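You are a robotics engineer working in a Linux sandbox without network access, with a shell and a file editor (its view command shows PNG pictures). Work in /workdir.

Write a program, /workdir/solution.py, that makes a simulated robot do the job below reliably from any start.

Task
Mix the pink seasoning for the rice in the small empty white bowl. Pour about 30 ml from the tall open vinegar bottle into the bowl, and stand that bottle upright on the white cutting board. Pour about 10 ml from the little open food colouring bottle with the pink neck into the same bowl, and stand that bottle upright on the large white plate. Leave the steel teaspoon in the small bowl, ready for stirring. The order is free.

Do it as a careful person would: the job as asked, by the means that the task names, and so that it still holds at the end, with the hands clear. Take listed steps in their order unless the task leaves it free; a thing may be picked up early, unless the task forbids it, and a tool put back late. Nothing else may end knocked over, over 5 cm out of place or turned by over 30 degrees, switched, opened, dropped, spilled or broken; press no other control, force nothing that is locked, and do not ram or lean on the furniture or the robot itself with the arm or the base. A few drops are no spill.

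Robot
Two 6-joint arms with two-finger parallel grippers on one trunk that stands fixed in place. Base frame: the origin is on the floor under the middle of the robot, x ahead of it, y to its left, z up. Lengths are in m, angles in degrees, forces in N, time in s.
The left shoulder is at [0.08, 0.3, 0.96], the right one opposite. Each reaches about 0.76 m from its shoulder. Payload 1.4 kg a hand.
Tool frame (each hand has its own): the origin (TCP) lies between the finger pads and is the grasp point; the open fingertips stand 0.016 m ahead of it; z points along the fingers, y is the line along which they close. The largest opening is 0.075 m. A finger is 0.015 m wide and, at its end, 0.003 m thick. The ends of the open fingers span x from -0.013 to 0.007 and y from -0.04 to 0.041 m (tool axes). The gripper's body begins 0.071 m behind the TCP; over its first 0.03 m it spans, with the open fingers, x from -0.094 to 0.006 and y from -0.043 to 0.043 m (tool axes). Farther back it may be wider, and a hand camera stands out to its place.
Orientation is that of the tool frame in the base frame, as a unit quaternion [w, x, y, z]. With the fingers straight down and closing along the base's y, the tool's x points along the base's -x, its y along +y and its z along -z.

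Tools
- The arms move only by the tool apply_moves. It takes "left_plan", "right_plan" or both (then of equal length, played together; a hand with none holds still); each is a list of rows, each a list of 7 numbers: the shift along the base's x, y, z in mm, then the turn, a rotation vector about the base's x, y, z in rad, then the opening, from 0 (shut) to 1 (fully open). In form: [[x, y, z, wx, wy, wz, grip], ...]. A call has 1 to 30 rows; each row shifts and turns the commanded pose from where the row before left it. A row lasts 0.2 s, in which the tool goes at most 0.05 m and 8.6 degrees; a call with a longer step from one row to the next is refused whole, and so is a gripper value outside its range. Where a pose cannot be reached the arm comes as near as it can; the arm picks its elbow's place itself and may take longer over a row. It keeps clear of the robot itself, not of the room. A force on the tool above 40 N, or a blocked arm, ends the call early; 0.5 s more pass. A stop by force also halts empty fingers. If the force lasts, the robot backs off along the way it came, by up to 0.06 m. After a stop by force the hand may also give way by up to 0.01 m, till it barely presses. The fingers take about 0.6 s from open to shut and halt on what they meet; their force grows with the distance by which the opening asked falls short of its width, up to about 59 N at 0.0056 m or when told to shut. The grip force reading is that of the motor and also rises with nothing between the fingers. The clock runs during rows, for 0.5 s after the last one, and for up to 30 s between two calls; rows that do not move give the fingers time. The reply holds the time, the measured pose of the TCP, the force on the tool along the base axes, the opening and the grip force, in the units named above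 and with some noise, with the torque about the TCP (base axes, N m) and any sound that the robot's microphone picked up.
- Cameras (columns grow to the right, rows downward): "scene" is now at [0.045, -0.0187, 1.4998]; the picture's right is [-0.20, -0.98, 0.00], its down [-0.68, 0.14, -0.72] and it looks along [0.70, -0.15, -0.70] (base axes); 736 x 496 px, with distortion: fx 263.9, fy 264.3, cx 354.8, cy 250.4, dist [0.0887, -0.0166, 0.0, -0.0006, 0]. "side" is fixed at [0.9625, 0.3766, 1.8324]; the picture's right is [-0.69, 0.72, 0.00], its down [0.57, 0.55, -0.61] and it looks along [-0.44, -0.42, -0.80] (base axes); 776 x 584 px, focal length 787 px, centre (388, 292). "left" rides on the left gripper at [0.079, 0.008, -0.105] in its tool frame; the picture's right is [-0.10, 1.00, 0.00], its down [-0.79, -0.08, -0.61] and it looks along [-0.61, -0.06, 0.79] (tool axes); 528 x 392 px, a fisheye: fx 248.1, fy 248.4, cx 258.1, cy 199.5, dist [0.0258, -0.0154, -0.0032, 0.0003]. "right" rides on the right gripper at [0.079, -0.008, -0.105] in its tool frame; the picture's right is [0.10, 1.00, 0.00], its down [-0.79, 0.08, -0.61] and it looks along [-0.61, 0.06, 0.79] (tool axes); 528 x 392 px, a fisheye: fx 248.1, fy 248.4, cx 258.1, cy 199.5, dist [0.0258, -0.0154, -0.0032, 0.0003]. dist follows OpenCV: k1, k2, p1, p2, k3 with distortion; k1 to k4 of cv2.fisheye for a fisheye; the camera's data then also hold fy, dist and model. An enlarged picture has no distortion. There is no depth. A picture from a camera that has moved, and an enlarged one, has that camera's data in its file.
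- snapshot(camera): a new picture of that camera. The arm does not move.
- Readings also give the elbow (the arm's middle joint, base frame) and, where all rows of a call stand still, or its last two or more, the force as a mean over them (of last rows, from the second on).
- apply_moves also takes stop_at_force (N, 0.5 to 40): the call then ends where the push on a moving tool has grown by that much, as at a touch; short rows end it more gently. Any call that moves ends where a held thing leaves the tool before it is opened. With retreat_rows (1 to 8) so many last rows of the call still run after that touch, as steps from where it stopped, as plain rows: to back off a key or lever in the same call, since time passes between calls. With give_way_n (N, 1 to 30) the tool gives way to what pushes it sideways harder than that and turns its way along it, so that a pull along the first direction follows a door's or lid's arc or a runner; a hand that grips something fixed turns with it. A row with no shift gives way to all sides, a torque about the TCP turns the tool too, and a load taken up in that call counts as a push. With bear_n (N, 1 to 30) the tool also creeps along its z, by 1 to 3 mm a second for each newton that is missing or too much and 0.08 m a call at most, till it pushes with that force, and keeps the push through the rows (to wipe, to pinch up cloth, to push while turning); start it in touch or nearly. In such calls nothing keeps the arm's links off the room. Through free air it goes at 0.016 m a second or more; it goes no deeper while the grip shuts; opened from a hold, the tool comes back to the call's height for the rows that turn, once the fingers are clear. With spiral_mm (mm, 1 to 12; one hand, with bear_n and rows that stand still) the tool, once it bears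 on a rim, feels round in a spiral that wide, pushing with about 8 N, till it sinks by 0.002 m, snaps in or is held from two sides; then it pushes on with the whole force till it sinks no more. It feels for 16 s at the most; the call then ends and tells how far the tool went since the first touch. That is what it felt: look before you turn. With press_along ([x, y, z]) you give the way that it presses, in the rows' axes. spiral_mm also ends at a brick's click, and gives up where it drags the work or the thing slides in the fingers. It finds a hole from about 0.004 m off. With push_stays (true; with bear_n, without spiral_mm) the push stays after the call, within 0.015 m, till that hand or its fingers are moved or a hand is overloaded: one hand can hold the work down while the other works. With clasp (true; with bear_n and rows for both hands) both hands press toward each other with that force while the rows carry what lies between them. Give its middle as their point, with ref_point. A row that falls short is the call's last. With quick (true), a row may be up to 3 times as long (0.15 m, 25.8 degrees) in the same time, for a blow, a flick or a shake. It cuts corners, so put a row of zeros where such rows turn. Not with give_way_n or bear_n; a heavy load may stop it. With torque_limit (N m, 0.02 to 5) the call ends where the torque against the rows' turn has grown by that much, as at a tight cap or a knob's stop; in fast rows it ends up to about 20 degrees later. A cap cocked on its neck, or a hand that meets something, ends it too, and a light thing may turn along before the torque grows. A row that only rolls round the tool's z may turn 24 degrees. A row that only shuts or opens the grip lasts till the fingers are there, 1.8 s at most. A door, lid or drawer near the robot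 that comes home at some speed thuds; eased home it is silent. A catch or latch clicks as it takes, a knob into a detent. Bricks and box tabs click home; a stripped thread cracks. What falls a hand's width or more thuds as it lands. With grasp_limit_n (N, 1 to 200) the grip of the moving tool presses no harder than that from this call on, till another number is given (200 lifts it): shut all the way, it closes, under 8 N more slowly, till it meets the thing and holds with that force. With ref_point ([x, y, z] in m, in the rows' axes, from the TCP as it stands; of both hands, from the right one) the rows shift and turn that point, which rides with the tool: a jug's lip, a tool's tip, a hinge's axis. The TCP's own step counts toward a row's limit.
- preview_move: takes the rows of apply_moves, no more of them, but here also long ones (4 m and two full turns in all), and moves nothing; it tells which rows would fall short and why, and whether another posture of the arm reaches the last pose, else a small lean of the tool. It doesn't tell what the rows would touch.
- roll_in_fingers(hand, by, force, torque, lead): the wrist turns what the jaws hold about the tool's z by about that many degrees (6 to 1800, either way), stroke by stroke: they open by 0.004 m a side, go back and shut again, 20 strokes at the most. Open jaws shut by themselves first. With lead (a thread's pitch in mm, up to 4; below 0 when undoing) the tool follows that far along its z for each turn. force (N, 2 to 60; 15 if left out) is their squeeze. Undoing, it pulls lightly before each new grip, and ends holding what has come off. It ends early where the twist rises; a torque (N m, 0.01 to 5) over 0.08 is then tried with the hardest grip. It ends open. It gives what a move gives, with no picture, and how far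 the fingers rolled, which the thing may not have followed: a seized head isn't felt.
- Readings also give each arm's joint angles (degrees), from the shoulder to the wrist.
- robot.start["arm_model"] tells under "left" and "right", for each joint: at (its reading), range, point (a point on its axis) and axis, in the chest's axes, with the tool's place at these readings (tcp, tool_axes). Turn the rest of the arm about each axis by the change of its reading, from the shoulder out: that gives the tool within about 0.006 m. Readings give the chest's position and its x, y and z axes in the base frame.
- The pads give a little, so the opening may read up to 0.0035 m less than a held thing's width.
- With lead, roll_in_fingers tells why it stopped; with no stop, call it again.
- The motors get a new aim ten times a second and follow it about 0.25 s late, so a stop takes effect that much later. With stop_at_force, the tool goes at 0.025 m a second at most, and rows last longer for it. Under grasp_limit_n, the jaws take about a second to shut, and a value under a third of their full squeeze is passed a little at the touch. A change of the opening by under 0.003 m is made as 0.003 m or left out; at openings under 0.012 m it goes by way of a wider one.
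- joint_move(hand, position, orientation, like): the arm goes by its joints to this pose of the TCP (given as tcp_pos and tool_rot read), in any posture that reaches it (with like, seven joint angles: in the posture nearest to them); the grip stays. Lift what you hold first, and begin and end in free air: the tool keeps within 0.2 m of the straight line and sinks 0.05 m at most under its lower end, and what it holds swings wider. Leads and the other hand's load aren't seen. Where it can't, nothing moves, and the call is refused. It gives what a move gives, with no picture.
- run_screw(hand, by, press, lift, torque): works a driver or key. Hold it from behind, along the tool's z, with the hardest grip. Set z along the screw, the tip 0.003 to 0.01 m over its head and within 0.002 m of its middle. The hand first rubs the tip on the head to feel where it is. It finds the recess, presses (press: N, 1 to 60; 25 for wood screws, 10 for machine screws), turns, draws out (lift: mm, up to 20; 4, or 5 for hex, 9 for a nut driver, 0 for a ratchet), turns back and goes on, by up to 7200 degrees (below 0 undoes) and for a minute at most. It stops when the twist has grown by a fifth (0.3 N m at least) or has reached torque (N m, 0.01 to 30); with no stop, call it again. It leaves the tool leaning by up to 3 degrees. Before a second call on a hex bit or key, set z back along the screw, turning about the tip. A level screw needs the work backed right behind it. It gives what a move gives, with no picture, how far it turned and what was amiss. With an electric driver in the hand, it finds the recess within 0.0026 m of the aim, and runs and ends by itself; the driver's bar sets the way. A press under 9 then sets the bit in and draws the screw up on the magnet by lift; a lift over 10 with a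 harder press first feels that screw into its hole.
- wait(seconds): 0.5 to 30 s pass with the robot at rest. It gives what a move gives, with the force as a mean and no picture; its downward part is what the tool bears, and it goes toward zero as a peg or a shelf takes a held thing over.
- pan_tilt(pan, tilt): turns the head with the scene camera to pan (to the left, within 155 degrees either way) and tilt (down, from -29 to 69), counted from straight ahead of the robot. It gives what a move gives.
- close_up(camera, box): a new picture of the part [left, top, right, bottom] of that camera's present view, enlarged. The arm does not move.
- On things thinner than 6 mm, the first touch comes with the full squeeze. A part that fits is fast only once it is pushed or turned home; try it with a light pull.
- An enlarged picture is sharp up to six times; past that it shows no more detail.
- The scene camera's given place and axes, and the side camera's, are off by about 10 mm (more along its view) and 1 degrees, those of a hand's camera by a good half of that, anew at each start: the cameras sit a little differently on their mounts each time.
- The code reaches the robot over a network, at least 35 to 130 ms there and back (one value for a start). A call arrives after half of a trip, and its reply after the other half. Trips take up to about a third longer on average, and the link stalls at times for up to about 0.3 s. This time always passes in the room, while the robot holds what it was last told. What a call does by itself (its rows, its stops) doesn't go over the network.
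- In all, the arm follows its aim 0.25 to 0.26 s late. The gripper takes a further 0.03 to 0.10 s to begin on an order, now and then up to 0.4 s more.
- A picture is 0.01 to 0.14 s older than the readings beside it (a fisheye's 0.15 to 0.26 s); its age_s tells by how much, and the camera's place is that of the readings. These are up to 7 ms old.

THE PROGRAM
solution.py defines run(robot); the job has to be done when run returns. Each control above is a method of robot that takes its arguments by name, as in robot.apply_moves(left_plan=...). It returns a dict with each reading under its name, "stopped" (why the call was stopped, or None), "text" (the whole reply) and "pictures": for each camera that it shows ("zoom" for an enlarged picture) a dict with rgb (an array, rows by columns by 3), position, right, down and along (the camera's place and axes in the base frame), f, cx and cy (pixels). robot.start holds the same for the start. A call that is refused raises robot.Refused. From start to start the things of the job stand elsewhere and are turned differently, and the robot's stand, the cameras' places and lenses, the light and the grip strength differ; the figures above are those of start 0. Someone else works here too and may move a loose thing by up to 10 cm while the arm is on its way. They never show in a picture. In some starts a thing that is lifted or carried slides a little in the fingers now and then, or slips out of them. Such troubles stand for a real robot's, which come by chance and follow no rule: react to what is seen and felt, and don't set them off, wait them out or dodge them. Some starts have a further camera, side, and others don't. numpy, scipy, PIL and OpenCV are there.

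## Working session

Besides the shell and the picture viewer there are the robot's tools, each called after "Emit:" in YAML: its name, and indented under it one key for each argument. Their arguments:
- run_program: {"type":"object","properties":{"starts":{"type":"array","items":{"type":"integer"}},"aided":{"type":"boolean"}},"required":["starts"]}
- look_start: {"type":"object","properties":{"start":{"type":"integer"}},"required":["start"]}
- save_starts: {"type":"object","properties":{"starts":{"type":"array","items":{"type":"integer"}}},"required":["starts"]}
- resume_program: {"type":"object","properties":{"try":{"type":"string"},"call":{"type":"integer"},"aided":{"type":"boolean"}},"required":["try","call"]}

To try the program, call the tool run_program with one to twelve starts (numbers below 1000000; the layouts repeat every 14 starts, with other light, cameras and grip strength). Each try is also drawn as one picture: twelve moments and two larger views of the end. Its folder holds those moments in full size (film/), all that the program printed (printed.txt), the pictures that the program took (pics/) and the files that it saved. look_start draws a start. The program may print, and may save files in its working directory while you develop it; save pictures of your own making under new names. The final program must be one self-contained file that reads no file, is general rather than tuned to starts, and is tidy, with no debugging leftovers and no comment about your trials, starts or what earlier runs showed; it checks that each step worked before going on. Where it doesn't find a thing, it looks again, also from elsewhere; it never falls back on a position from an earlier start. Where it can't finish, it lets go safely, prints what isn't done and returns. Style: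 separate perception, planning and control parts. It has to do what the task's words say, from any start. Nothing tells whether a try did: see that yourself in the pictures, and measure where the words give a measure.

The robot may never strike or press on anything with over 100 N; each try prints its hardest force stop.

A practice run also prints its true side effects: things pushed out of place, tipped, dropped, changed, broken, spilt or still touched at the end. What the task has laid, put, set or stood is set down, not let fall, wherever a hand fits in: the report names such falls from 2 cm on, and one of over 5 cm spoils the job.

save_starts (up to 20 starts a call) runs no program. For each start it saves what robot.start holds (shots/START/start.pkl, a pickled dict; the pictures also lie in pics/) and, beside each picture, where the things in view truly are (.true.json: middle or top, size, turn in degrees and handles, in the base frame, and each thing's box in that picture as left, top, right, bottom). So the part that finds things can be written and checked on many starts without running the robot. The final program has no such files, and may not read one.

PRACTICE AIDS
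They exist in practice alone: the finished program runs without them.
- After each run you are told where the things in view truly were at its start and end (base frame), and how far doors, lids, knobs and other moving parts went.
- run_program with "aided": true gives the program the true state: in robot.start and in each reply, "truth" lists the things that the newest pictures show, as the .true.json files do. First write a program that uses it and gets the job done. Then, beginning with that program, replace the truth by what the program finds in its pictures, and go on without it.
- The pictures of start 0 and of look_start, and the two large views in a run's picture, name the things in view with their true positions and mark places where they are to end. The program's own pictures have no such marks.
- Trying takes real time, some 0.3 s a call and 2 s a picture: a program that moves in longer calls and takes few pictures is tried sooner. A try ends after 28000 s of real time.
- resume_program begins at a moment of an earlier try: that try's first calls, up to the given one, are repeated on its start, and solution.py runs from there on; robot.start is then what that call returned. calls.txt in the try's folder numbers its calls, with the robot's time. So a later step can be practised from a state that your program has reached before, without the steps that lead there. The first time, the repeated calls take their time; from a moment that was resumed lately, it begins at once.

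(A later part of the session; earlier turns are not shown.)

```bash
cd /workdir; cat dev/parts/20_perception.py
```

```text
# ======================================================================================
# Perception
# ======================================================================================

class View:
    """A picture with its camera: lens data, and the camera's pose (x right, y down, z ahead)."""

    def __init__(self, picture, pose=None):
        self.picture = picture
        self.rgb = np.asarray(picture["rgb"], np.float32)
        self.focal = np.array([picture["f"], picture.get("fy", picture["f"])], float)
        self.centre = np.array([picture["cx"], picture["cy"]], float)
        self.pose = self.given_pose(picture) if pose is None else pose

    @staticmethod
    def given_pose(picture):
        pose = shift(*picture["position"])
        axes = np.array([picture["right"], picture["down"], picture["along"]], float)
        pose[:3, :3] = Rotation.from_matrix(axes.T).as_matrix()
        return pose

    def pixels(self, points):
        local = (points - place(self.pose)) @ self.pose[:3, :3]
        aside, ahead = local[..., :2], local[..., 2:]
        k = self.picture.get("dist")
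        if self.picture.get("model") == "fisheye":
            out = np.maximum(norm(aside, axis=-1, keepdims=True), 1e-9)
            angle = np.arctan2(out, ahead)
            flat = aside / out * angle * np.polyval([*k[::-1], 1], angle ** 2)
        else:
            flat = aside / np.maximum(ahead, 1e-3)
            if k is not None:
                flat = flat * np.polyval([k[4], k[1], k[0], 1], (flat ** 2).sum(-1, keepdims=True))
        return flat * self.focal + self.centre

    def shows(self, pixels):
        return ((pixels > 1) & (pixels < np.subtract(self.rgb.shape[1::-1], 2))).all(-1)

    def on_level(self, pixels, z):
        """Where the rays of an undistorted picture's pixels meet the level z."""
        flat = (pixels - self.centre) / self.focal
        rays = np.concatenate([flat, np.ones_like(flat[..., :1])], -1) @ self.pose[:3, :3].T
        return place(self.pose) + rays * (z - self.pose[2, 3]) / rays[..., 2:]

    def sample(self, image, points):
        """The values of an image of this view at the given points of the room."""
        pixels = self.pixels(points)
        return map_coordinates(image, (pixels[..., 1], pixels[..., 0]), order=1, mode="nearest")

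    def box_round(self, points):
        """The box round these points, cut to the picture."""
        pixels = self.pixels(points).reshape(-1, 2)
        size = np.array(self.rgb.shape[1::-1])
        low = np.clip(pixels.min(0), 0, size - 24)
        return [int(value) for value in (*low, *np.clip(pixels.max(0), low + 24, size))]


def joined(views, focal=900.0):
    """One picture from enlarged parts of the same camera's view."""
    corners = np.array([(np.array([(0, 0), view.rgb.shape[1::-1]]) - view.centre) / view.focal for view in views])
    low, high = corners[:, 0].min(0) * focal, corners[:, 1].max(0) * focal
    size = tuple(int(value) for value in high - low)
    total = np.zeros((*size[::-1], 4), np.float32)
    for view in views:
        scale = focal / view.focal
        matrix = np.c_[np.diag(scale), -low - view.centre * scale]
        inside = np.pad(np.ones(np.subtract(view.rgb.shape[:2], 2), np.float32), 1)
        weight = cv2.distanceTransform(inside.astype(np.uint8), cv2.DIST_L1, 3)[..., None]
        total += cv2.warpAffine(np.concatenate([view.rgb * weight, weight], -1), matrix, size)
    rgb = total[..., :3] / np.maximum(total[..., 3:], 1e-3)
    return View({"rgb": rgb, "f": focal, "cx": -low[0], "cy": -low[1]}, views[0].pose)




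# ---- general tools: find a shape roughly in a plan view, then fit its lines exactly ----

def brightness(view):
    return np.log(view.rgb.mean(-1) + 10)


def tint(view, absorbed):
    """How much darker one colour channel is than both others: green for pink, blue for yellow."""
    others = np.delete(view.rgb, absorbed, -1).min(-1)
    return np.log((others + 30) / (view.rgb[..., absorbed] + 30))


def best_of(matches):
    return max(matches, key=lambda match: match[0])


def blurred(image, cells):
    return cv2.GaussianBlur(image, (0, 0), cells)


class PlanView:
    """What a camera sees on one level, laid out as a map of a part of the counter."""

    def __init__(self, view, z, area, margin, cell):
        self.cell = cell
        x, y = (np.arange(low - margin, high + margin, cell) for low, high in area.T)
        self.points = np.stack(np.broadcast_arrays(x[:, None], y, z), -1)
        self.searched = ((self.points[..., :2] >= area[0]) & (self.points[..., :2] <= area[1])).all(-1)
        self.pixels = view.pixels(self.points).astype(np.float32)
        self.inside = view.shows(self.pixels)

    def of(self, image):
        return cv2.remap(image, self.pixels, None, cv2.INTER_LINEAR, borderMode=cv2.BORDER_REPLICATE)

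    def best_match(self, evidence, parts, turns=(0,)):
        """The score and pose at which the weakest part of a shape fits best.

        A part is two sets of points: where there should be evidence, and where there should not.
        """
        half = int(max(norm(points, axis=1).max() for part in parts for points in part) / self.cell) + 2
        evidence = evidence.astype(np.float32)
        best = -np.inf, None
        for angle in turns:
            score = np.where(self.searched, np.inf, -1)
            for part in parts:
                kernel = np.zeros((2 * half + 1,) * 2, np.float32)
                for points, sign in zip(part, (1, -1)):
                    cells = np.rint(carry(turn(Z, angle), points)[:, :2] / self.cell).astype(int) + half
                    np.add.at(kernel, tuple(cells.T), sign / len(points))
                score = np.minimum(score, cv2.filter2D(evidence, -1, kernel, borderType=cv2.BORDER_CONSTANT))
            index = np.unravel_index(score.argmax(), score.shape)
            if score[index] > best[0]:
                best = score[index], shift(*self.points[index][:2], COUNTER) @ turn(Z, angle)
        return best


@dataclass
class Lines:
    """Lines on a thing, in its frame: points and their directions.

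    With a width they are stripes brighter than both sides; without, edges brighter on the left.
    """
    points: np.ndarray
    directions: np.ndarray
    width: float = 0.0
    contrast: float = 0.02

    @staticmethod
    def arcs(radius, z, degrees, *look):
        return Lines(circle(radius, z, degrees), circle(1, 0, degrees + 90), *look)


def trace(view, image, lines, pose, reach):
    """Looks across each point of the lines: where the line truly is, its normal, and if it was found."""
    points = carry(pose, lines.points)
    pixels = view.pixels(points)
    along = view.pixels(points + 1e-4 * lines.directions @ pose[:3, :3].T) - pixels
    scale = norm(view.pixels(points + 1e-4 * view.pose[:3, 1]) - pixels, axis=-1, keepdims=True) / 1e-4
    normals = along[:, ::-1] * [-1, 1] / norm(along, axis=-1, keepdims=True) * scale
    step = 0.0002
    side = max(int(lines.width / step), 4)
    offsets = np.arange(-int(reach / step) - side, int(reach / step) + side + 1) * step
    across = pixels[:, None] + normals[:, None] * offsets[:, None]
    values = map_coordinates(image, (across[..., 1], across[..., 0]), order=1, mode="nearest")
    values = gaussian_filter1d(values, side / 3, axis=1)
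    before, middle, after = values[:, :-2 * side], values[:, side:-side], values[:, 2 * side:]
    response = middle - np.maximum(before, after) if lines.width else before - after
    offsets = offsets[side:-side]
    best = (response * (1 - 0.4 * (offsets / reach) ** 2)).argmax(1)
    near = np.abs(offsets - offsets[best, None]) < side * step
    peak = np.maximum(response - 0.6 * response[np.arange(len(best)), best, None], 0) * near + 1e-12
    offset = (peak * offsets).sum(1) / peak.sum(1)
    found = (response[np.arange(len(best)), best] > lines.contrast) & view.shows(pixels)
    return pixels + normals * offset[:, None], normals / scale ** 2, found


def nudged(pose, change):
    """The pose shifted (m) and turned (degrees) in its own frame."""
    return pose @ stepped(np.eye(4), change[:3], np.radians(change[3:]))


def robust_fit(misses, values, noise, outlier):
    """Values that make the misses small. Each value is expected within about 1 of zero."""
    unit = np.eye(len(values))
    for _ in range(6):
        miss = misses(values)
        slopes = np.array([(misses(values + 1e-4 * step) - miss) / 1e-4 for step in unit])
        weighted = slopes / (1 + (miss / outlier) ** 2) ** 2 / noise ** 2
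        values = values - np.linalg.solve(weighted @ slopes.T + unit, weighted @ miss + values)
    return values


def fit_lines(view, image, lines_at, start, spread, reaches, expected=None):
    """Fits a thing's pose to its lines. Gives the pose and, for each point, whether it was seen.

    The spread tells how far each of the six freedoms may plausibly lie from the expected pose.
    """
    expected = start if expected is None else expected
    move, spin = step_between(np.eye(4), inv(expected) @ start)
    spread = np.asarray(spread, float)
    change = np.r_[move, np.degrees(spin)] / np.maximum(spread, 1e-9) * (spread > 0)
    for reach in reaches:
        pose = nudged(expected, change * spread)
        lines = lines_at(pose)
        targets, normals, found = trace(view, image, lines, pose, reach)

        def misses(values):
            pixels = view.pixels(carry(nudged(expected, values * spread), lines.points))
            return ((pixels - targets) * normals).sum(-1) * found

        change = robust_fit(misses, change, 0.0004, reach / 2)
    return nudged(expected, change * spread), found & (np.abs(misses(change)) < reaches[-1] / 2)


# ---- the things, as the scene camera sees them ----

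WORK_AREA = np.array([(0.30, -0.55), (0.80, 0.55)])

ROUND = np.arange(0, 360, 10)


def area_round(pose, reach):
    return place(pose)[:2] + np.array([[-reach], [reach]])


def rim_lines(radius, z):
    return Lines.arcs(radius, z, np.arange(0, 360, 4.0))


def board_lines():
    x, y = BOARD_SIZE / 2
    part = np.linspace(-0.85, 0.85, 24)
    sides = [(turn(Z, angle), out, long) for angle, out, long in ((0, x, y), (90, y, x), (180, x, y), (270, y, x))]
    points = [carry(side, place(shift(out, part * long, BOARD_TOP))) for side, out, long in sides]
    return Lines(np.concatenate(points), np.repeat([side[:3, 1] for side, _, _ in sides], len(part), 0))


OUTLINES = {"bowl": rim_lines(BOWL_RADIUS, BOWL_RIM), "plate": rim_lines(PLATE_RADIUS, PLATE_RIM),
            "board": board_lines()}


def whiteness(view, name):
    """What sets a white thing off from its ground; the bowl is a little blue as well."""
    blue = np.log((view.rgb[..., 2] + 10) / (view.rgb[..., 0] + 10))
    return brightness(view) + 2 * blue * (name == "bowl")


def find_outline(view, name, area):
    """The board, plate or bowl, by its outline. The camera's distance is not taken for exact."""
    lines, light = OUTLINES[name], whiteness(view, name)
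    size, height = norm(lines.points[0, :2]), lines.points[0, 2]
    matches = []
    for nearer in (-0.012, 0.006, 0.024):
        plan = PlanView(view, COUNTER + height + nearer, area, size + 0.05, 0.001 + size / 45)
        relief = blurred(plan.of(light), 0.8) - blurred(plan.of(light), 3)
        inward = np.cross([0, 0, 1], lines.directions) * 1.5 * plan.cell
        score, pose = plan.best_match(np.tanh(relief / 0.025), [(lines.points + inward, lines.points - inward)],
                                      np.arange(-90, 90, 2.5) if name == "board" else (0,))
        matches.append((score, shift(z=nearer) @ pose))
    pose, seen = fit_lines(view, light, lambda _: lines, best_of(matches)[1], (0.03, 0.03, 0.02, 0, 0, 10),
                           (4 * plan.cell, 0.006))
    middle = view.on_level(view.pixels(place(pose @ shift(z=height))), COUNTER + height)
    return seen.mean(), shift(*middle[:2], COUNTER) @ turn(Z, heading(pose[:3, 0]))


def find_ring(view, bottle, area, foot):
    """An upright bottle with its foot at the given height, by its neck ring."""
    radius, height = bottle.ring
    plan = PlanView(view, foot + height, area, 0.03, 0.001)
    colour = blurred(plan.of(tint(view, bottle.absorbs)), 0.8)
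    thin = cv2.morphologyEx(colour, cv2.MORPH_TOPHAT, np.ones((9, 9), np.uint8))
    beside = np.r_[circle(radius - 0.006, 0, ROUND), circle(radius + 0.006, 0, ROUND)]
    score, pose = plan.best_match(np.tanh(thin / 0.2), [(circle(radius, 0, ROUND), beside)])
    return score, shift(z=foot - COUNTER) @ pose


def find_cap(view, bottle, area):
    plan = PlanView(view, COUNTER + 0.012, area, 0.035, 0.002)
    colour = np.tanh(np.maximum(plan.of(tint(view, bottle.absorbs)), 0) / 0.4)
    top = np.r_[circle(0.4 * bottle.mouth, 0, ROUND), circle(bottle.mouth, 0, ROUND)]
    return plan.best_match(colour, [(top, circle(bottle.mouth + 0.016, 0, ROUND))])


def spoon_parts():
    """Both flanks of the scoop, the handle and its end, about the middle of the spoon."""
    x, y = grid(np.arange(-0.016, SPOON_LENGTH + 0.018, 0.001), np.arange(-0.03, 0.0301, 0.001))
    scoop = (np.hypot((x - 0.022) / 0.022, y / 0.0145) - 1) * 0.0145
    handle = np.hypot(x - np.clip(x, 0.04, SPOON_LENGTH - 0.003), y) - 0.003
    clear = (np.minimum(scoop, handle) > 0.006) & (np.minimum(scoop, handle) < 0.014)
    parts = [((scoop < 0) & (side * y > 0.005), clear & (x < 0.065)) for side in (1, -1)]
    parts += [((handle < 0) & (x > 0.05), clear & (x > 0.05)),
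              ((handle < 0) & (x > 0.11), clear & (x > SPOON_LENGTH))]
    points = place(shift(x - SPOON_LENGTH / 2, y))
    return [(points[on], points[off]) for on, off in parts]


def covered(view, things):
    """Where in the picture the things other than the spoon are."""
    mask = np.zeros(view.rgb.shape[:2], np.uint8)
    for name in things.keys() - {"spoon"}:
        points = (OUTLINES[name].points * 1.05 if name == "board" else
                  np.concatenate([circle(r + thickness + 0.002, z, ROUND) for _, z, r, thickness in BULK[name]]))
        pixels = np.clip(view.pixels(carry(things[name], points)), -4000, 4000)
        cv2.fillConvexPoly(mask, cv2.convexHull(pixels.astype(np.int32)), 1)
    return mask


def find_spoon(view, area, hidden, turns=range(0, 360, 6)):
    """The spoon on the counter, by its glints and dark reflections on the even grey ground."""
    plan = PlanView(view, COUNTER + 0.006, area, SPOON_LENGTH / 2 + 0.02, 0.0015)
    light = plan.of(blurred(brightness(view), 0.5))
    glitter = np.sqrt(blurred((blurred(light, 0.5) - blurred(light, 1.6)) ** 2, 1))
    ground = np.log(cv2.medianBlur(plan.of(view.rgb).astype(np.uint8), 31) + 10.0)
    ground -= np.median(ground[plan.searched & plan.inside], 0)
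    bare = (np.ptp(ground, axis=-1) < 0.1) & (ground.mean(-1) > -0.6) & (plan.of(hidden) == 0) & plan.inside
    score, pose = plan.best_match(np.where(bare, np.tanh(glitter / 0.04), 0.35), spoon_parts(), turns)
    return score, pose @ shift(-SPOON_LENGTH / 2)


# ---- bottles, as a hand camera sees them ----

def bottle_lines(bottle, eye):
    """The label's two stripes, as far as they face the eye, and the neck ring; 24 points each."""
    def lines_at(pose):
        local = carry(inv(pose), eye[None])[0]
        half = np.degrees(np.arccos(min(bottle.radius / norm(local[:2]), 0.9))) - 10
        facing = heading(local) + np.linspace(-half, half, 24)
        return Lines.arcs(np.repeat([bottle.radius, bottle.radius, bottle.ring[0]], 24),
                          np.repeat([*bottle.stripes, bottle.ring[1]], 24),
                          np.r_[facing, facing, np.arange(0, 360, 15)], 0.003, 0.05)
    return lines_at
```

```bash
cd /workdir; cat dev/parts/30_planning.py
```

```text
# ======================================================================================
# Planning
# ======================================================================================

HEADINGS = np.arange(-180, 180, 7.5)
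APPROACH_SLOPE = 32          # the hand comes down on a bottle this steeply
STATIONS = (0.13, 0.06, 0.0)  # where it stops and looks on the way in
HOVER = 0.03                 # a held bottle starts and ends its travel this high
POUR_REST, POUR_START, POUR_END = 60, 72, 94
EXTRA_CARRY = 2.0            # cost of standing a bottle down and taking it up once more
SPOON_GRIP, SPOON_WIDTH, SPOON_HOVER = 0.095, 0.010, 0.06


@dataclass
class Load:
    """A thing in the hand, with its pose in the tool frame."""
    name: str
    hold: np.ndarray
    width: float
    cost: float = 0.0

    @property
    def opening(self):
        """How far the fingers open to take or leave it."""
        return min(self.width + 0.028, OPENING)

    def tool_for(self, pose):
        return pose @ inv(self.hold)


@dataclass
class Pour:
    """A way to tip a bottle about its lip. Its fields may be arrays of candidates."""
    bottle: Bottle
    bowl: np.ndarray
    toward: float   # heading of the mouth
    twist: float    # 0 with the hand on top of the bottle
    above: float    # height of the lip over the rim
    dx: float       # the lip's offset from the middle of the bowl
    dy: float

    def lip(self):
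        return (shift(*place(self.bowl)) @ shift(self.dx, self.dy) @ turn(Z, self.toward)
                @ shift(-0.004, 0, BOWL_RIM + self.above))

    def pose(self, angle):
        lift = self.bottle.height * np.maximum(np.cos(np.radians(angle)) - 0.17, 0)
        return (self.lip() @ shift(z=lift) @ turn(Y, angle)
                @ shift(-self.bottle.mouth, 0, -self.bottle.height) @ turn(Z, self.twist))


def bottle_loads(bottle):
    return [Load(bottle.name, inv(shift(beyond, 0, height) @ turn(Y, pitch) @ LEVEL_TOOL),
                 2 * bottle.radius, cost) for beyond, height, pitch, cost in bottle.grips]


def stand_off(stand, distance):
    """The frame of a standing bottle, drawn back along the way that the hand comes in."""
    slope = np.radians(APPROACH_SLOPE)
    return stand @ shift(-np.cos(slope) * distance, 0, np.sin(slope) * distance)


def park_pose(hand):
    outward = turn(Z, 60 if hand == "left" else -60)
    return shift(*SHOULDER[hand]) @ outward @ shift(0.38, 0, 0.22) @ turn(Y, 12) @ LEVEL_TOOL


def on_board(board, points, margin):
    local = carry(inv(board), points)
    return (np.abs(local[..., :2]) < BOARD_SIZE / 2 - margin).all(-1)


def cheapest(cost):
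    index = np.unravel_index(np.argmin(cost), cost.shape)
    return cost[index], index


class Planner:
    """Chooses poses and routes for one hand among the things, whose poses it is given."""

    def __init__(self, hand, things, eye):
        self.hand, self.things, self.eye = hand, things, eye

    def without(self, *names):
        return Planner(self.hand, {k: v for k, v in self.things.items() if k not in names}, self.eye)

    # ---- costs ----

    def arm_balls(self, joints, opening):
        parts = (FOREARM_BALLS, WRIST_BALLS, hand_balls(opening))
        centres = [carry(pose, balls[:, :3]) for pose, balls in zip(links(self.hand, joints), parts)]
        return np.concatenate(centres, -2), np.concatenate(parts)[:, 3]

    def gap_to_things(self, centres, radii):
        x, y, z = np.moveaxis(centres.astype(np.float32), -1, 0)
        gap = np.full(x.shape, np.inf, np.float32)
        for name in self.things.keys() & BULK.keys():
            for along, height, ring, thickness in BULK[name]:
                cx, cy, cz = place(self.things[name] @ shift(along, 0, height)).tolist()
                out = np.sqrt((x - cx) ** 2 + (y - cy) ** 2) - ring
                np.minimum(gap, np.sqrt(out ** 2 + (z - cz) ** 2) - thickness, out=gap)
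        return (gap - radii).min(-1)

    def gap_to_counter(self, centres, radii):
        ground = COUNTER + BOARD_TOP * on_board(self.things["board"], centres, -0.02)
        return (centres[..., 2] - ground - radii).min(-1)

    @staticmethod
    def load_balls(load, tools):
        balls = np.array([(x, 0, z, thickness) for x, z, _, thickness in BULK[load.name]])
        return carry(tools @ load.hold, balls[:, :3]), balls[:, 3]

    @staticmethod
    def tightness(gap, scale, least=0.0):
        return np.where(gap > least, 3 * np.exp(-np.maximum(gap, 0) / scale), np.inf)

    def cost(self, tools, opening, load=None, low_tips=False):
        """Cost of ways (..., step, 4, 4): it grows near obstacles and joint limits."""
        joints, room = joints_for(self.hand, tools)
        cost = self.tightness(room.min(-1), 7, least=2)
        able = np.isfinite(cost)
        if able.any():
            centres, radii = self.arm_balls(joints[able], opening)
            gap = self.gap_to_things(centres, radii)
            if load:
                gap = np.minimum(gap, self.gap_to_things(*self.load_balls(load, tools[able])))
            solid = radii > (0.0085 if low_tips else 0)
            under = self.gap_to_counter(centres[..., solid, :], radii[solid])
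            cost[able] += (self.tightness(gap.min(-1), 0.012, least=0.002)
                           + self.tightness(under.min(-1), 0.006))
        return cost

    # ---- bottles ----

    def stands(self, load, spots):
        """Poses (spot, heading) in which the hand takes or leaves a bottle, and their costs."""
        stands = shift(*np.transpose(spots))[:, None] @ turn(Z, HEADINGS)
        free = self.without(load.name)
        way_in = stand_off(stands[..., None, :, :], np.array([0, 0.03, 0.06, 0.095, STATIONS[0]]))
        way_up = shift(z=HOVER) @ stands[..., None, :, :]
        cost = free.cost(load.tool_for(np.concatenate([way_in, way_up], -3)), load.opening)
        aslant = (HEADINGS - heading(spots - SHOULDER[self.hand])[:, None] + 180) % 360 - 180
        return stands, cost + 0.3 * (aslant / 60) ** 2

    def pick(self, load):
        stands, cost = self.stands(load, place(self.things[load.name])[None])
        cost, index = cheapest(cost)
        return cost + load.cost, stands[index]

    def goal_spots(self, bottle):
        """Spots on the bottle's board or plate, and what each costs for being near the edge."""
        if bottle.goal == "board":
            x, y = grid(np.arange(-0.07, 0.071, 0.014), np.arange(-0.1, 0.101, 0.025))
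            spare, top = BOARD_SIZE[0] / 2 - np.abs(x) - bottle.radius, BOARD_TOP
        else:
            x, y = grid(*[np.arange(-0.024, 0.025, 0.008)] * 2)
            spare, top = PLATE_FLAT - np.hypot(x, y) - bottle.radius, PLATE_TOP
        spots = carry(self.things[bottle.goal], np.stack([x, y, top + 0 * x], -1))
        return spots[spare > 0.015], self.tightness(spare[spare > 0.015], 0.012)

    def put(self, bottle, load):
        spots, edge = self.goal_spots(bottle)
        stands, cost = self.stands(load, spots)
        crowd = self.without(bottle.name, bottle.goal).gap_to_things(spots[:, None], bottle.radius)
        cost, index = cheapest(cost + (edge + self.tightness(crowd, 0.012, least=0.015))[:, None])
        return cost, stands[index]

    def put_for(self, other, bottle, load):
        """A free spot on the counter from which the other hand can take the bottle on."""
        x, y = grid(np.arange(0.43, 0.65, 0.03), np.arange(-0.2, 0.3, 0.03))
        spots = np.stack([x, y, COUNTER + 0 * x], -1)
        gap = self.without(bottle.name).gap_to_things(spots[:, None] + [0, 0, 0.01], bottle.radius)
        free = (gap > 0.025) & ~on_board(self.things["board"], spots, -bottle.radius - 0.025)
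        for name, radius in (("plate", PLATE_RADIUS), ("bowl", BOWL_RADIUS)):
            free &= apart(shift(x, y), self.things[name]) > radius + bottle.radius + 0.025
        if not free.any():
            return np.inf, None
        stands, cost = self.stands(load, spots[free])
        onward = other.stands(bottle_loads(bottle)[0], spots[free])[1].min(-1)
        cost, index = cheapest(cost + onward[:, None])
        return cost, stands[index]

    def pour(self, bottle, load):
        """A pour that keeps the hand off the bowl and the stream, and the pool in sight."""
        toward, twist, above, nearer = grid(HEADINGS, np.arange(-70, 71, 10),
                                            (0.03, 0.038, 0.046, 0.056), (0, 0.015))
        dx, dy, _ = circle(nearer, 0, heading(SHOULDER[self.hand] - place(self.things["bowl"]))).T
        choices = toward, twist, above, dx, dy
        pours = Pour(bottle, self.things["bowl"], *(values[:, None] for values in choices))
        tools = load.tool_for(pours.pose(np.array([POUR_REST, POUR_START, 80, 88, POUR_END])))
        cost = self.without(load.name).cost(tools, load.width, load)
        able = np.flatnonzero(np.isfinite(cost))
        cost[able] += self.tightness(self.gap_to_stream(bottle, load, twist[able]), 0.004, least=0.006)
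        cost[able] += self.pool_hidden(tools[able, 0], load) ** 2
        cost += 40 * (above - 0.03) + 50 * nearer + (twist / 70) ** 4
        cost, index = cheapest(cost)
        return cost, Pour(bottle, self.things["bowl"], *(values[index] for values in choices))

    @staticmethod
    def gap_to_stream(bottle, load, twist):
        """How far beside the stream the edge of the lower finger passes the bottle's mouth."""
        edge = carry(inv(load.hold), FINGER_EDGE)
        beyond_axis = np.interp(bottle.height, edge[:, 2], edge[:, 0])
        angle = np.radians(np.abs(twist))
        return bottle.radius * np.cos(angle) - beyond_axis * np.sin(angle)

    def rest(self, pour, load):
        """Where the bottle waits between pours: tipped back, with the pool in full view."""
        dx, dy, up = grid(*[np.arange(-0.06, 0.061, 0.015)] * 2, (0, 0.02, 0.04))
        rests = shift(dx, dy, up) @ pour.pose(POUR_REST)
        halfway = shift(dx / 2, dy / 2, up / 2) @ pour.pose((POUR_REST + POUR_START) / 2)
        tools = load.tool_for(np.stack([rests, halfway], 1))
        cost = self.without(load.name).cost(tools, load.width, load)
        cost += 6 * self.pool_hidden(tools[:, 0], load) + 200 * (dx ** 2 + dy ** 2 + up ** 2)
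        return rests[cheapest(cost)[1]]

    def pool_hidden(self, tools, load):
        """The part of the pool's edge that arm and bottle hide from the scene camera."""
        arm = self.arm_balls(joints_for(self.hand, tools)[0], load.width)
        held = self.load_balls(load, tools)
        centres, radii = np.concatenate([arm[0], held[0]], -2), np.concatenate([arm[1], held[1]])
        bowl = place(self.things["bowl"])
        sights = bowl + circle(0.038, 0.017, heading(bowl - self.eye) + np.arange(-110, 111, 10)) - self.eye
        offsets = centres - self.eye
        along = offsets @ (sights / norm(sights, axis=-1, keepdims=True)).T
        aside = (offsets ** 2).sum(-1, keepdims=True) - along ** 2
        return (aside < (radii[:, None] + 0.004) ** 2).any(-2).mean(-1)

    # ---- spoon ----

    def lay(self, load):
        """The spoon's pose in the bowl: scoop on the floor, handle just over the rim."""
        toward, slope, roll = grid(HEADINGS, (40, 45, 50), np.arange(-40, 41, 10))
        poses = (shift(*place(self.things["bowl"])) @ turn(Z, toward) @ shift(-0.014, 0, BOWL_FLOOR + 0.004)
                 @ turn(Y, -slope) @ turn(X, roll) @ shift(z=-0.008))
        tools = load.tool_for(shift(z=np.array([0, 0.03, SPOON_HOVER])) @ poses[:, None])
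        cost = self.without("spoon").cost(tools, 0.02) + (slope - 40) * 0.04 + (roll / 40) ** 2
        cost, index = cheapest(cost)
        return cost, poses[index]

    def take_spoon(self):
        """A grip on the handle, fingertips on the counter, with which the spoon can be laid."""
        best = np.inf, None
        for toward, pitch in zip(*grid((0, 180), np.arange(46, 111, 8))):
            lean = np.array([-12, -6, 0, 6, 12])
            grips = (shift(SPOON_GRIP) @ turn(X, lean) @ turn(Z, toward) @ turn(Y, pitch) @ LEVEL_TOOL
                     @ shift(z=-0.016))
            tools = shift(z=np.array([0, 0.03, SPOON_HOVER])) @ (self.things["spoon"] @ grips)[:, None]
            cost = self.without("spoon").cost(tools, SPOON_WIDTH + 0.028, low_tips=True)
            cost, index = cheapest(cost + (lean / 10) ** 2 + ((pitch - 80) / 50) ** 2)
            if cost < best[0]:
                load = Load("spoon", inv(grips[index]), SPOON_WIDTH)
                best = min(best, (cost + self.lay(load)[0], load), key=lambda option: option[0])
        return best

    # ---- travel ----

    def route(self, start, goal, opening, load=None, most_tilt=180):
        """Joint angles from start to goal, by way of poses above them and nearer the shoulder."""
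        up, back = grid((0, 0.04, 0.08, 0.13, 0.19), (0, 0.08, 0.16))
        ends, vias = [], []
        for end in (start, goal):
            inward = circle(-back, up, heading(place(end) - SHOULDER[self.hand]))
            joints, room = joints_for(self.hand, shift(*inward.T) @ end)
            ends.append(joints[0])
            vias.append(joints[room > min(room[0], 3) - 1e-6])
        first, second = grid(range(len(vias[0])), range(len(vias[1])))
        corners = np.stack(np.broadcast_arrays(ends[0], vias[0][first], vias[1][second], ends[1]), 1)
        legs = [corners[:, [k]] + (corners[:, [k + 1]] - corners[:, [k]]) * np.linspace(0, 1, count)[:, None]
                for k, count in enumerate((6, 24, 6))]
        joints = np.concatenate(legs, 1)
        free = self.without(load.name) if load else self
        centres, radii = free.arm_balls(joints, opening)
        tools = links(self.hand, joints)[2]
        gap = np.minimum(free.gap_to_things(centres, radii), free.gap_to_counter(centres, radii))
        cost = np.abs(np.diff(corners, axis=1)).max(-1).sum(-1) / 100
        if load:
            held = self.load_balls(load, tools)
            gap = np.minimum(gap, np.minimum(free.gap_to_things(*held), free.gap_to_counter(*held)))
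            cost += np.maximum(tilt(tools @ load.hold).max(-1) - most_tilt, 0) * 0.1
        least = min(gap[0, 0], gap[0, -1], 0.008) - 0.004
        cost += 3 * self.tightness(gap.min(-1), 0.015, least) + 6 * np.exp(-np.maximum(gap, 0) / 0.02).mean(-1)
        cost, index = cheapest(cost)
        if not np.isfinite(cost):
            raise Setback(f"no free way for the {self.hand} arm")
        return corners[index]


@dataclass
class Errand:
    """One grip on a bottle: which hand takes it, how, and whether that hand is to pour."""
    cost: float
    hand: str
    load: Load
    stand: np.ndarray
    pours: bool


def plan_errand(planners, bottle, to_pour):
    """The next grip on a bottle. Where one hand cannot do all, it passes the bottle on."""
    options = []
    for hand, planner in planners.items():
        for load in bottle_loads(bottle):
            rest = min(planner.put(bottle, load)[0], 2 * EXTRA_CARRY if to_pour else np.inf)
            rest += planner.pour(bottle, load)[0] if to_pour else 0
            options.append((hand, load, *planner.pick(load), rest))
    errands = []
    for hand, load, cost, stand, rest in options:
        passed_on = 2 * EXTRA_CARRY + min(option[-1] for option in options if option[0] != hand)
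        errands.append(Errand(cost + min(rest, passed_on), hand, load, stand, to_pour and rest <= passed_on))
    return min(errands, key=lambda errand: errand.cost)
```

```bash
cd /workdir; cat dev/parts/40_control.py; cat dev/ds.py
```

```text
# ======================================================================================
# Control
# ======================================================================================

ROW_TIME, ROW_SHIFT, ROW_TURN, MOST_ROWS = 0.2, 0.047, np.radians(8.0), 30
JOINT_STIFFNESS = np.array([80, 80, 80, 12, 12, 12])  # N m / rad
BRISK, STEADY, GENTLE = (0.20, 36), (0.13, 24), (0.05, 10)  # m/s and degrees/s


class Link:
    """The robot's controls, and its latest readings."""

    def __init__(self, robot):
        self.robot, self.readings = robot, dict(robot.start)

    def call(self, name, **arguments):
        try:
            reply = getattr(self.robot, name)(**arguments)
        except self.robot.Refused as refusal:
            raise Setback(f"{name} was refused: {refusal}") from refusal
        self.readings.update(reply)
        return reply

    def wait(self, seconds):
        self.call("wait", seconds=seconds)

    def snapshot(self, camera):
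        return self.call("snapshot", camera=camera)["pictures"][camera]

    def close_up(self, camera, box):
        return self.call("close_up", camera=camera, box=box)["pictures"]["zoom"]


def paced(way, pace):
    """One pose for each row along way(t), t from 0 to 1, starting and ending softly."""
    t = np.linspace(0, 1, 61)
    poses = way(t)
    steps = [step_between(a, b) for a, b in zip(poses, poses[1:])]
    seconds = np.cumsum([0] + [max(norm(move) / pace[0], np.degrees(norm(spin)) / pace[1], 1e-6)
                               for move, spin in steps])
    ramp = min(0.6, seconds[-1])
    rows = int(np.ceil((seconds[-1] + ramp) / ROW_TIME))
    middle = (np.arange(rows) + 0.5) / rows * (seconds[-1] + ramp)
    done = np.cumsum(np.minimum(np.minimum(middle, middle[::-1]) / ramp, 1))
    return way(np.interp(done / done[-1] * seconds[-1], seconds, t))


def straight(start, goal):
    move, spin = step_between(start, goal)
    return lambda t: np.array([stepped(start, move * part, spin * part) for part in t])


class Arm:
    """Moves one hand. It makes up for the sag of the soft joints and for a skewed wrist reading."""

    def __init__(self, link, hand):
        self.link, self.hand = link, hand
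        self.skew = np.eye(4)  # the true tool frame in the one that is read
        self.aim = self.command = self.reading()
        self.grip = min(self.width() / OPENING, 1.0)
        self.load, self.weight = None, 0.0

    def reading(self):
        w, x, y, z = self.link.readings[f"{self.hand}_tool_rot"]
        pose = shift(*self.link.readings[f"{self.hand}_tcp_pos"])
        pose[:3, :3] = Rotation.from_quat([x, y, z, w]).as_matrix()
        return pose

    def pose(self):
        return self.reading() @ self.skew

    def width(self):
        return self.link.readings[f"{self.hand}_width"]

    def learn_upright(self, up):
        """Takes in which way is truly up, as seen in the tool frame."""
        believed = self.pose()[2, :3]
        change = stepped(np.eye(4), np.zeros(3), np.cross(up, believed))
        self.skew, self.aim = self.skew @ change, self.aim @ change

    def commands(self, poses, weights):
        """What to ask of the arm so that it comes to these poses under the load's weight."""
        poses = poses @ inv(self.skew)
        if not np.any(weights):
            return poses
        joints = joints_for(self.hand, poses)[0]
        moved = links(self.hand, joints[:, None] + 0.01 * np.eye(7, 6))[2]
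        levers = (moved[:, :6, 2, 3] - moved[:, 6:, 2, 3]) / np.radians(0.01)
        sag = np.degrees(levers * weights[:, None] / JOINT_STIFFNESS)
        return links(self.hand, joints + sag)[2] @ inv(moved[:, 6]) @ poses

    def follow(self, poses, weight=None, **options):
        """Goes through the poses, one a row, while the weight borne changes to the one given."""
        weight = self.weight if weight is None else weight
        rows = []
        for command in self.commands(poses, np.linspace(self.weight, weight, len(poses) + 1)[1:]):
            move, spin = step_between(self.command, command)
            parts = int(max(norm(move) / ROW_SHIFT, norm(spin) / ROW_TURN)) + 1
            rows += [[*(move * 1000 / parts).tolist(), *(spin / parts).tolist(), self.grip]] * parts
            self.command = command
        self.aim, self.weight = poses[-1], weight
        for first in range(0, len(rows), MOST_ROWS):
            plan = {f"{self.hand}_plan": rows[first:first + MOST_ROWS]}
            stopped = self.link.call("apply_moves", **plan, **options)["stopped"]
            if stopped:
                self.command, self.aim, self.weight = self.reading(), self.pose(), 0.0
                raise Setback(f"the {self.hand} arm stopped: {stopped}")

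    def move(self, goal, pace=STEADY, **options):
        self.follow(paced(straight(self.aim, goal), pace), **options)

    def travel(self, corners, pace):
        def way(t):
            joints = [np.interp(t, np.linspace(0, 1, len(corners)), column) for column in corners.T]
            return links(self.hand, np.stack(joints, -1))[2]
        self.follow(paced(way, pace))

    def settle(self):
        """Takes out what friction leaves between the hand and its aim. For free air only."""
        for _ in range(2):
            move, spin = step_between(self.aim, self.pose())
            if norm(move) < 0.003 and norm(spin) < np.radians(1):
                return
            self.command = stepped(self.command, 0.85 * move, 0.85 * spin)
            self.follow(np.array([self.aim] * 2))

    def set_fingers(self, width, **options):
        self.grip = float(np.clip(width / OPENING, 0, 1))
        self.follow(np.array([self.aim] * 2), **options)

    def bear(self, weight):
        self.follow(np.array([self.aim] * 4), weight=weight)

    def lower_to_touch(self, goal):
        """Sinks to the goal and on, until something holds the hand up. Tells whether it did."""
        self.move(shift(z=-0.004) @ goal, GENTLE)
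        for _ in range(8):
            if self.pose()[2, 3] - self.aim[2, 3] > 0.011:
                return True
            self.follow(np.array([shift(z=-0.002) @ self.aim, shift(z=-0.004) @ self.aim]))
        return False


# ---- dataset run (truth in place of perception) ----
import pickle
NAMES={'vinegar':'rice vinegar bottle','colouring':'food colouring bottle','bowl':'small rice bowl','yellow cap':'vinegar cap','pink cap':'colouring cap'}
class DLink(Link):
    def __init__(s,robot):
        super().__init__(robot); s.T={}; s.log=[]; s.note(robot.start); s.tag=''
    def note(s,r):
        for t in r.get('truth',[]): s.T[t['name']+('_top' if 'top' in t else '')]=t
    def call(s,name,**a):
        r=super().call(name,**a); s.note(r)
        if r['pictures']: s.log.append(dict(name=name,tag=s.tag,args=a,state={k:v for k,v in s.readings.items() if k not in('pictures','text','arm_model','truth')},T=dict(s.T),pics=r['pictures']))
        return r
def world(T):
    W={k:shift(*T[n]['centre'][:2],round(T[n]['foot_top_z'][0],3) if k in('vinegar','colouring') else .9) for k,n in NAMES.items() if n in T}
    W['plate']=shift(*T['serving plate_top']['top'][:2],.9)
    W['board']=shift(*T['board_top']['top'][:2],.9)@turn(Z,T['board_top']['yaw']+90)
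    W['spoon']=shift(*T['teaspoon']['centre'][:2],.9)@turn(Z,T['teaspoon']['yaw']+180)@shift(-.07)
    return W
def run(robot):
    L=DLink(robot); np.set_printoptions(precision=4,suppress=True)
    try: ds(L)
    finally: pickle.dump(L.log,open('log.pkl','wb'))
def ds(L):
    A={h:Arm(L,h) for h in HANDS}
    for a in A.values(): a.move(shift(z=.13)@a.aim,BRISK); a.travel(joints_for(a.hand,np.array([a.aim,park_pose(a.hand)]))[0],BRISK)
    L.call('pan_tilt',pan=0,tilt=48); L.tag='wide'; wide=View(L.snapshot('scene')); eye=place(wide.pose)
    def survey(tag):
        L.tag=tag
        for y0,y1 in((.52,-.02),(.02,-.52)): L.close_up('scene',wide.box_round(np.array([(.31,y0,.9),(.31,y1,.9),(.96,y0,.9),(.96,y1,.9),(.82,y1,1.12)])))
    survey('survey')
    def P(h): return Planner(h,world(L.T),eye)
    HV={}
    def hand(a,tag,B=None,pose=None):
        L.tag=tag
        if B is None: HV[a.hand]=v=View(L.snapshot(a.hand)); v.pose=inv(a.reading())@v.pose; return
        pts=carry(inv(a.pose())@pose,circle(B.radius+.035,np.array([[-.02],[B.height+.02]]),np.arange(0,360,30)).reshape(-1,3))
        box=HV[a.hand].box_round(pts)
        L.close_up(a.hand,box) if box[3]-box[1]<260 else L.snapshot(a.hand)
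        L.log[-1]['guess']=inv(a.pose())@pose; L.log[-1]['B']=B.name
    for a in A.values():
        a.set_fingers(OPENING); hand(a,'cal0')
        box=HV[a.hand].box_round(np.array([(x,y,z) for x in(.03,-.03) for y in(-.065,.065) for z in(-.01,.03)]))
        L.tag='cal1'; L.close_up(a.hand,box); a.set_fingers(.03); L.wait(.5); L.tag='cal2'; L.close_up(a.hand,box)
    def err(a):
        m,s=step_between(a.aim,a.pose()); return np.r_[m*1000,np.degrees(s)].round(1)
    def go(a,goal,op,load=None): a.travel(P(a.hand).route(a.aim,goal,op,load,65),STEADY if load else BRISK)
    def true(B):
        t=L.T[NAMES[B.name]]; return t['centre'],t['tilt'],t['foot_top_z'][0]
    for B in(COLOURING,VINEGAR):
        for k in range(4):
            e=plan_errand({h:P(h) for h in HANDS},B,True); a=A[e.hand]; ld=e.load; st=e.stand; print(B.name,e.hand,e.cost,e.pours)
            a.set_fingers(ld.opening); go(a,ld.tool_for(stand_off(st,.13)),ld.opening); ok=True
            for d in STATIONS:
                a.move(ld.tool_for(stand_off(st,d)),STEADY if d else GENTLE); print(' st',err(a)); a.settle(); print(' settled',err(a))
                if d==.13: survey('at '+B.name)
                hand(a,f'station{d}',B,st)
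                if apart(world(L.T)[B.name],st)>.008: print('MOVED at',d,true(B)); ok=False; break
            if ok:
                a.set_fingers(0,grasp_limit_n=B.squeeze); L.wait(.5); print(' grip',a.width(),true(B)); hand(a,'held',B,a.pose()@ld.hold)
                try:
                    a.bear(B.weight); a.move(shift(z=HOVER)@a.aim,GENTLE); print(' lifted',err(a),a.width(),true(B)); a.settle(); hand(a,'lifted',B,a.pose()@ld.hold); print(' lifted',err(a),a.width(),true(B))
                    c,pr=P(a.hand).pour(B,ld); rest=P(a.hand).rest(pr,ld)
                    go(a,ld.tool_for(rest),ld.width,ld); a.settle(); hand(a,'rest',B,rest); print(' rest',err(a),a.width(),true(B),place(rest@shift(z=B.height/2)))
                    break
                except Setback as x: print('SETBACK',x,a.width(),true(B)); hand(a,'slipped',B,a.pose()@ld.hold); a.set_fingers(ld.opening,grasp_limit_n=200)
            a.move(ld.tool_for(stand_off(st,.13))); go(a,park_pose(a.hand),ld.opening); survey('survey')
        L.tag='pool'; L.close_up('scene',wide.box_round(place(pr.bowl)+circle(.085,np.array([[0],[.06]]),np.arange(0,360,30))))
        c,st=P(a.hand).put(B,ld); go(a,ld.tool_for(shift(z=HOVER)@st),ld.width,ld); a.settle(); survey('over '+B.goal); hand(a,'hover',B,a.pose()@ld.hold); print(' hover',err(a),true(B),place(st))
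        t=a.lower_to_touch(ld.tool_for(st)); print(' touch',t,err(a),true(B))
        a.follow(paced(straight(a.aim,shift(z=a.pose()[2,3]-a.aim[2,3]-.004)@a.aim),(.015,10)),weight=0); print(' unloaded',err(a),true(B))
        a.set_fingers(ld.opening,grasp_limit_n=200); hand(a,'released',B,st); print(' released',err(a),true(B))
        a.move(stand_off(st,.13)@inv(st)@a.aim); go(a,park_pose(a.hand),ld.opening)
        survey('survey')
    for k in range(3):
        c,ld,h=min(((*P(h).take_spoon(),h) for h in HANDS),key=lambda o:o[0]); a=A[h]; sp=world(L.T)['spoon']; tool=ld.tool_for(sp); print('spoon',h,c)
        a.set_fingers(ld.opening); go(a,shift(z=SPOON_HOVER)@tool,ld.opening); a.settle(); survey('at spoon'); hand(a,'spoon hover'); L.log[-1]['guess']=inv(a.pose())@sp
        if apart(world(L.T)['spoon'],sp)>.008: print('MOVED spoon'); go(a,park_pose(h),ld.opening); continue
        a.move(shift(z=.02)@tool); a.settle(); t=a.lower_to_touch(tool); print(' touch',t,err(a),place(a.pose())-place(tool))
        a.set_fingers(0,grasp_limit_n=200); L.wait(.5); hand(a,'spoon held'); L.log[-1]['guess']=ld.hold; print(' grip',a.width(),L.T['teaspoon'])
        try:
            a.move(shift(z=SPOON_HOVER)@tool,GENTLE); hand(a,'spoon lifted'); L.log[-1]['guess']=ld.hold; print(' lifted',a.width(),L.T['teaspoon'])
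            c,po=P(h).lay(ld); go(a,shift(z=SPOON_HOVER)@ld.tool_for(po),ld.width,ld); a.settle(); survey('over bowl'); hand(a,'spoon over'); L.log[-1]['guess']=ld.hold
            print(' over',L.T['teaspoon'],place(shift(z=SPOON_HOVER)@po@shift(.07,0,.007)))
            break
        except Setback as x: print('SETBACK',x,a.width(),L.T['teaspoon']); a.set_fingers(ld.opening); a.move(shift(z=.04)@a.aim); go(a,park_pose(h),ld.opening); survey('survey')
    a.move(shift(z=.02)@ld.tool_for(po)); a.settle(); a.move(shift(z=-.003)@ld.tool_for(po),GENTLE); hand(a,'spoon down'); print(' down',err(a),L.T['teaspoon'])
    a.set_fingers(.024); hand(a,'spoon free'); print(' free',L.T['teaspoon']); a.move(shift(z=SPOON_HOVER)@a.aim,GENTLE); go(a,park_pose(h),.024); survey('end'); L.log[-1]['guess']=po
    L.tag='endbowl'; L.close_up('scene',wide.box_round(place(pr.bowl)+circle(.12,np.array([[0],[.08]]),np.arange(0,360,30)))); L.log[-1]['guess']=po
    print(L.T['teaspoon'],L.T['small rice bowl'])
```

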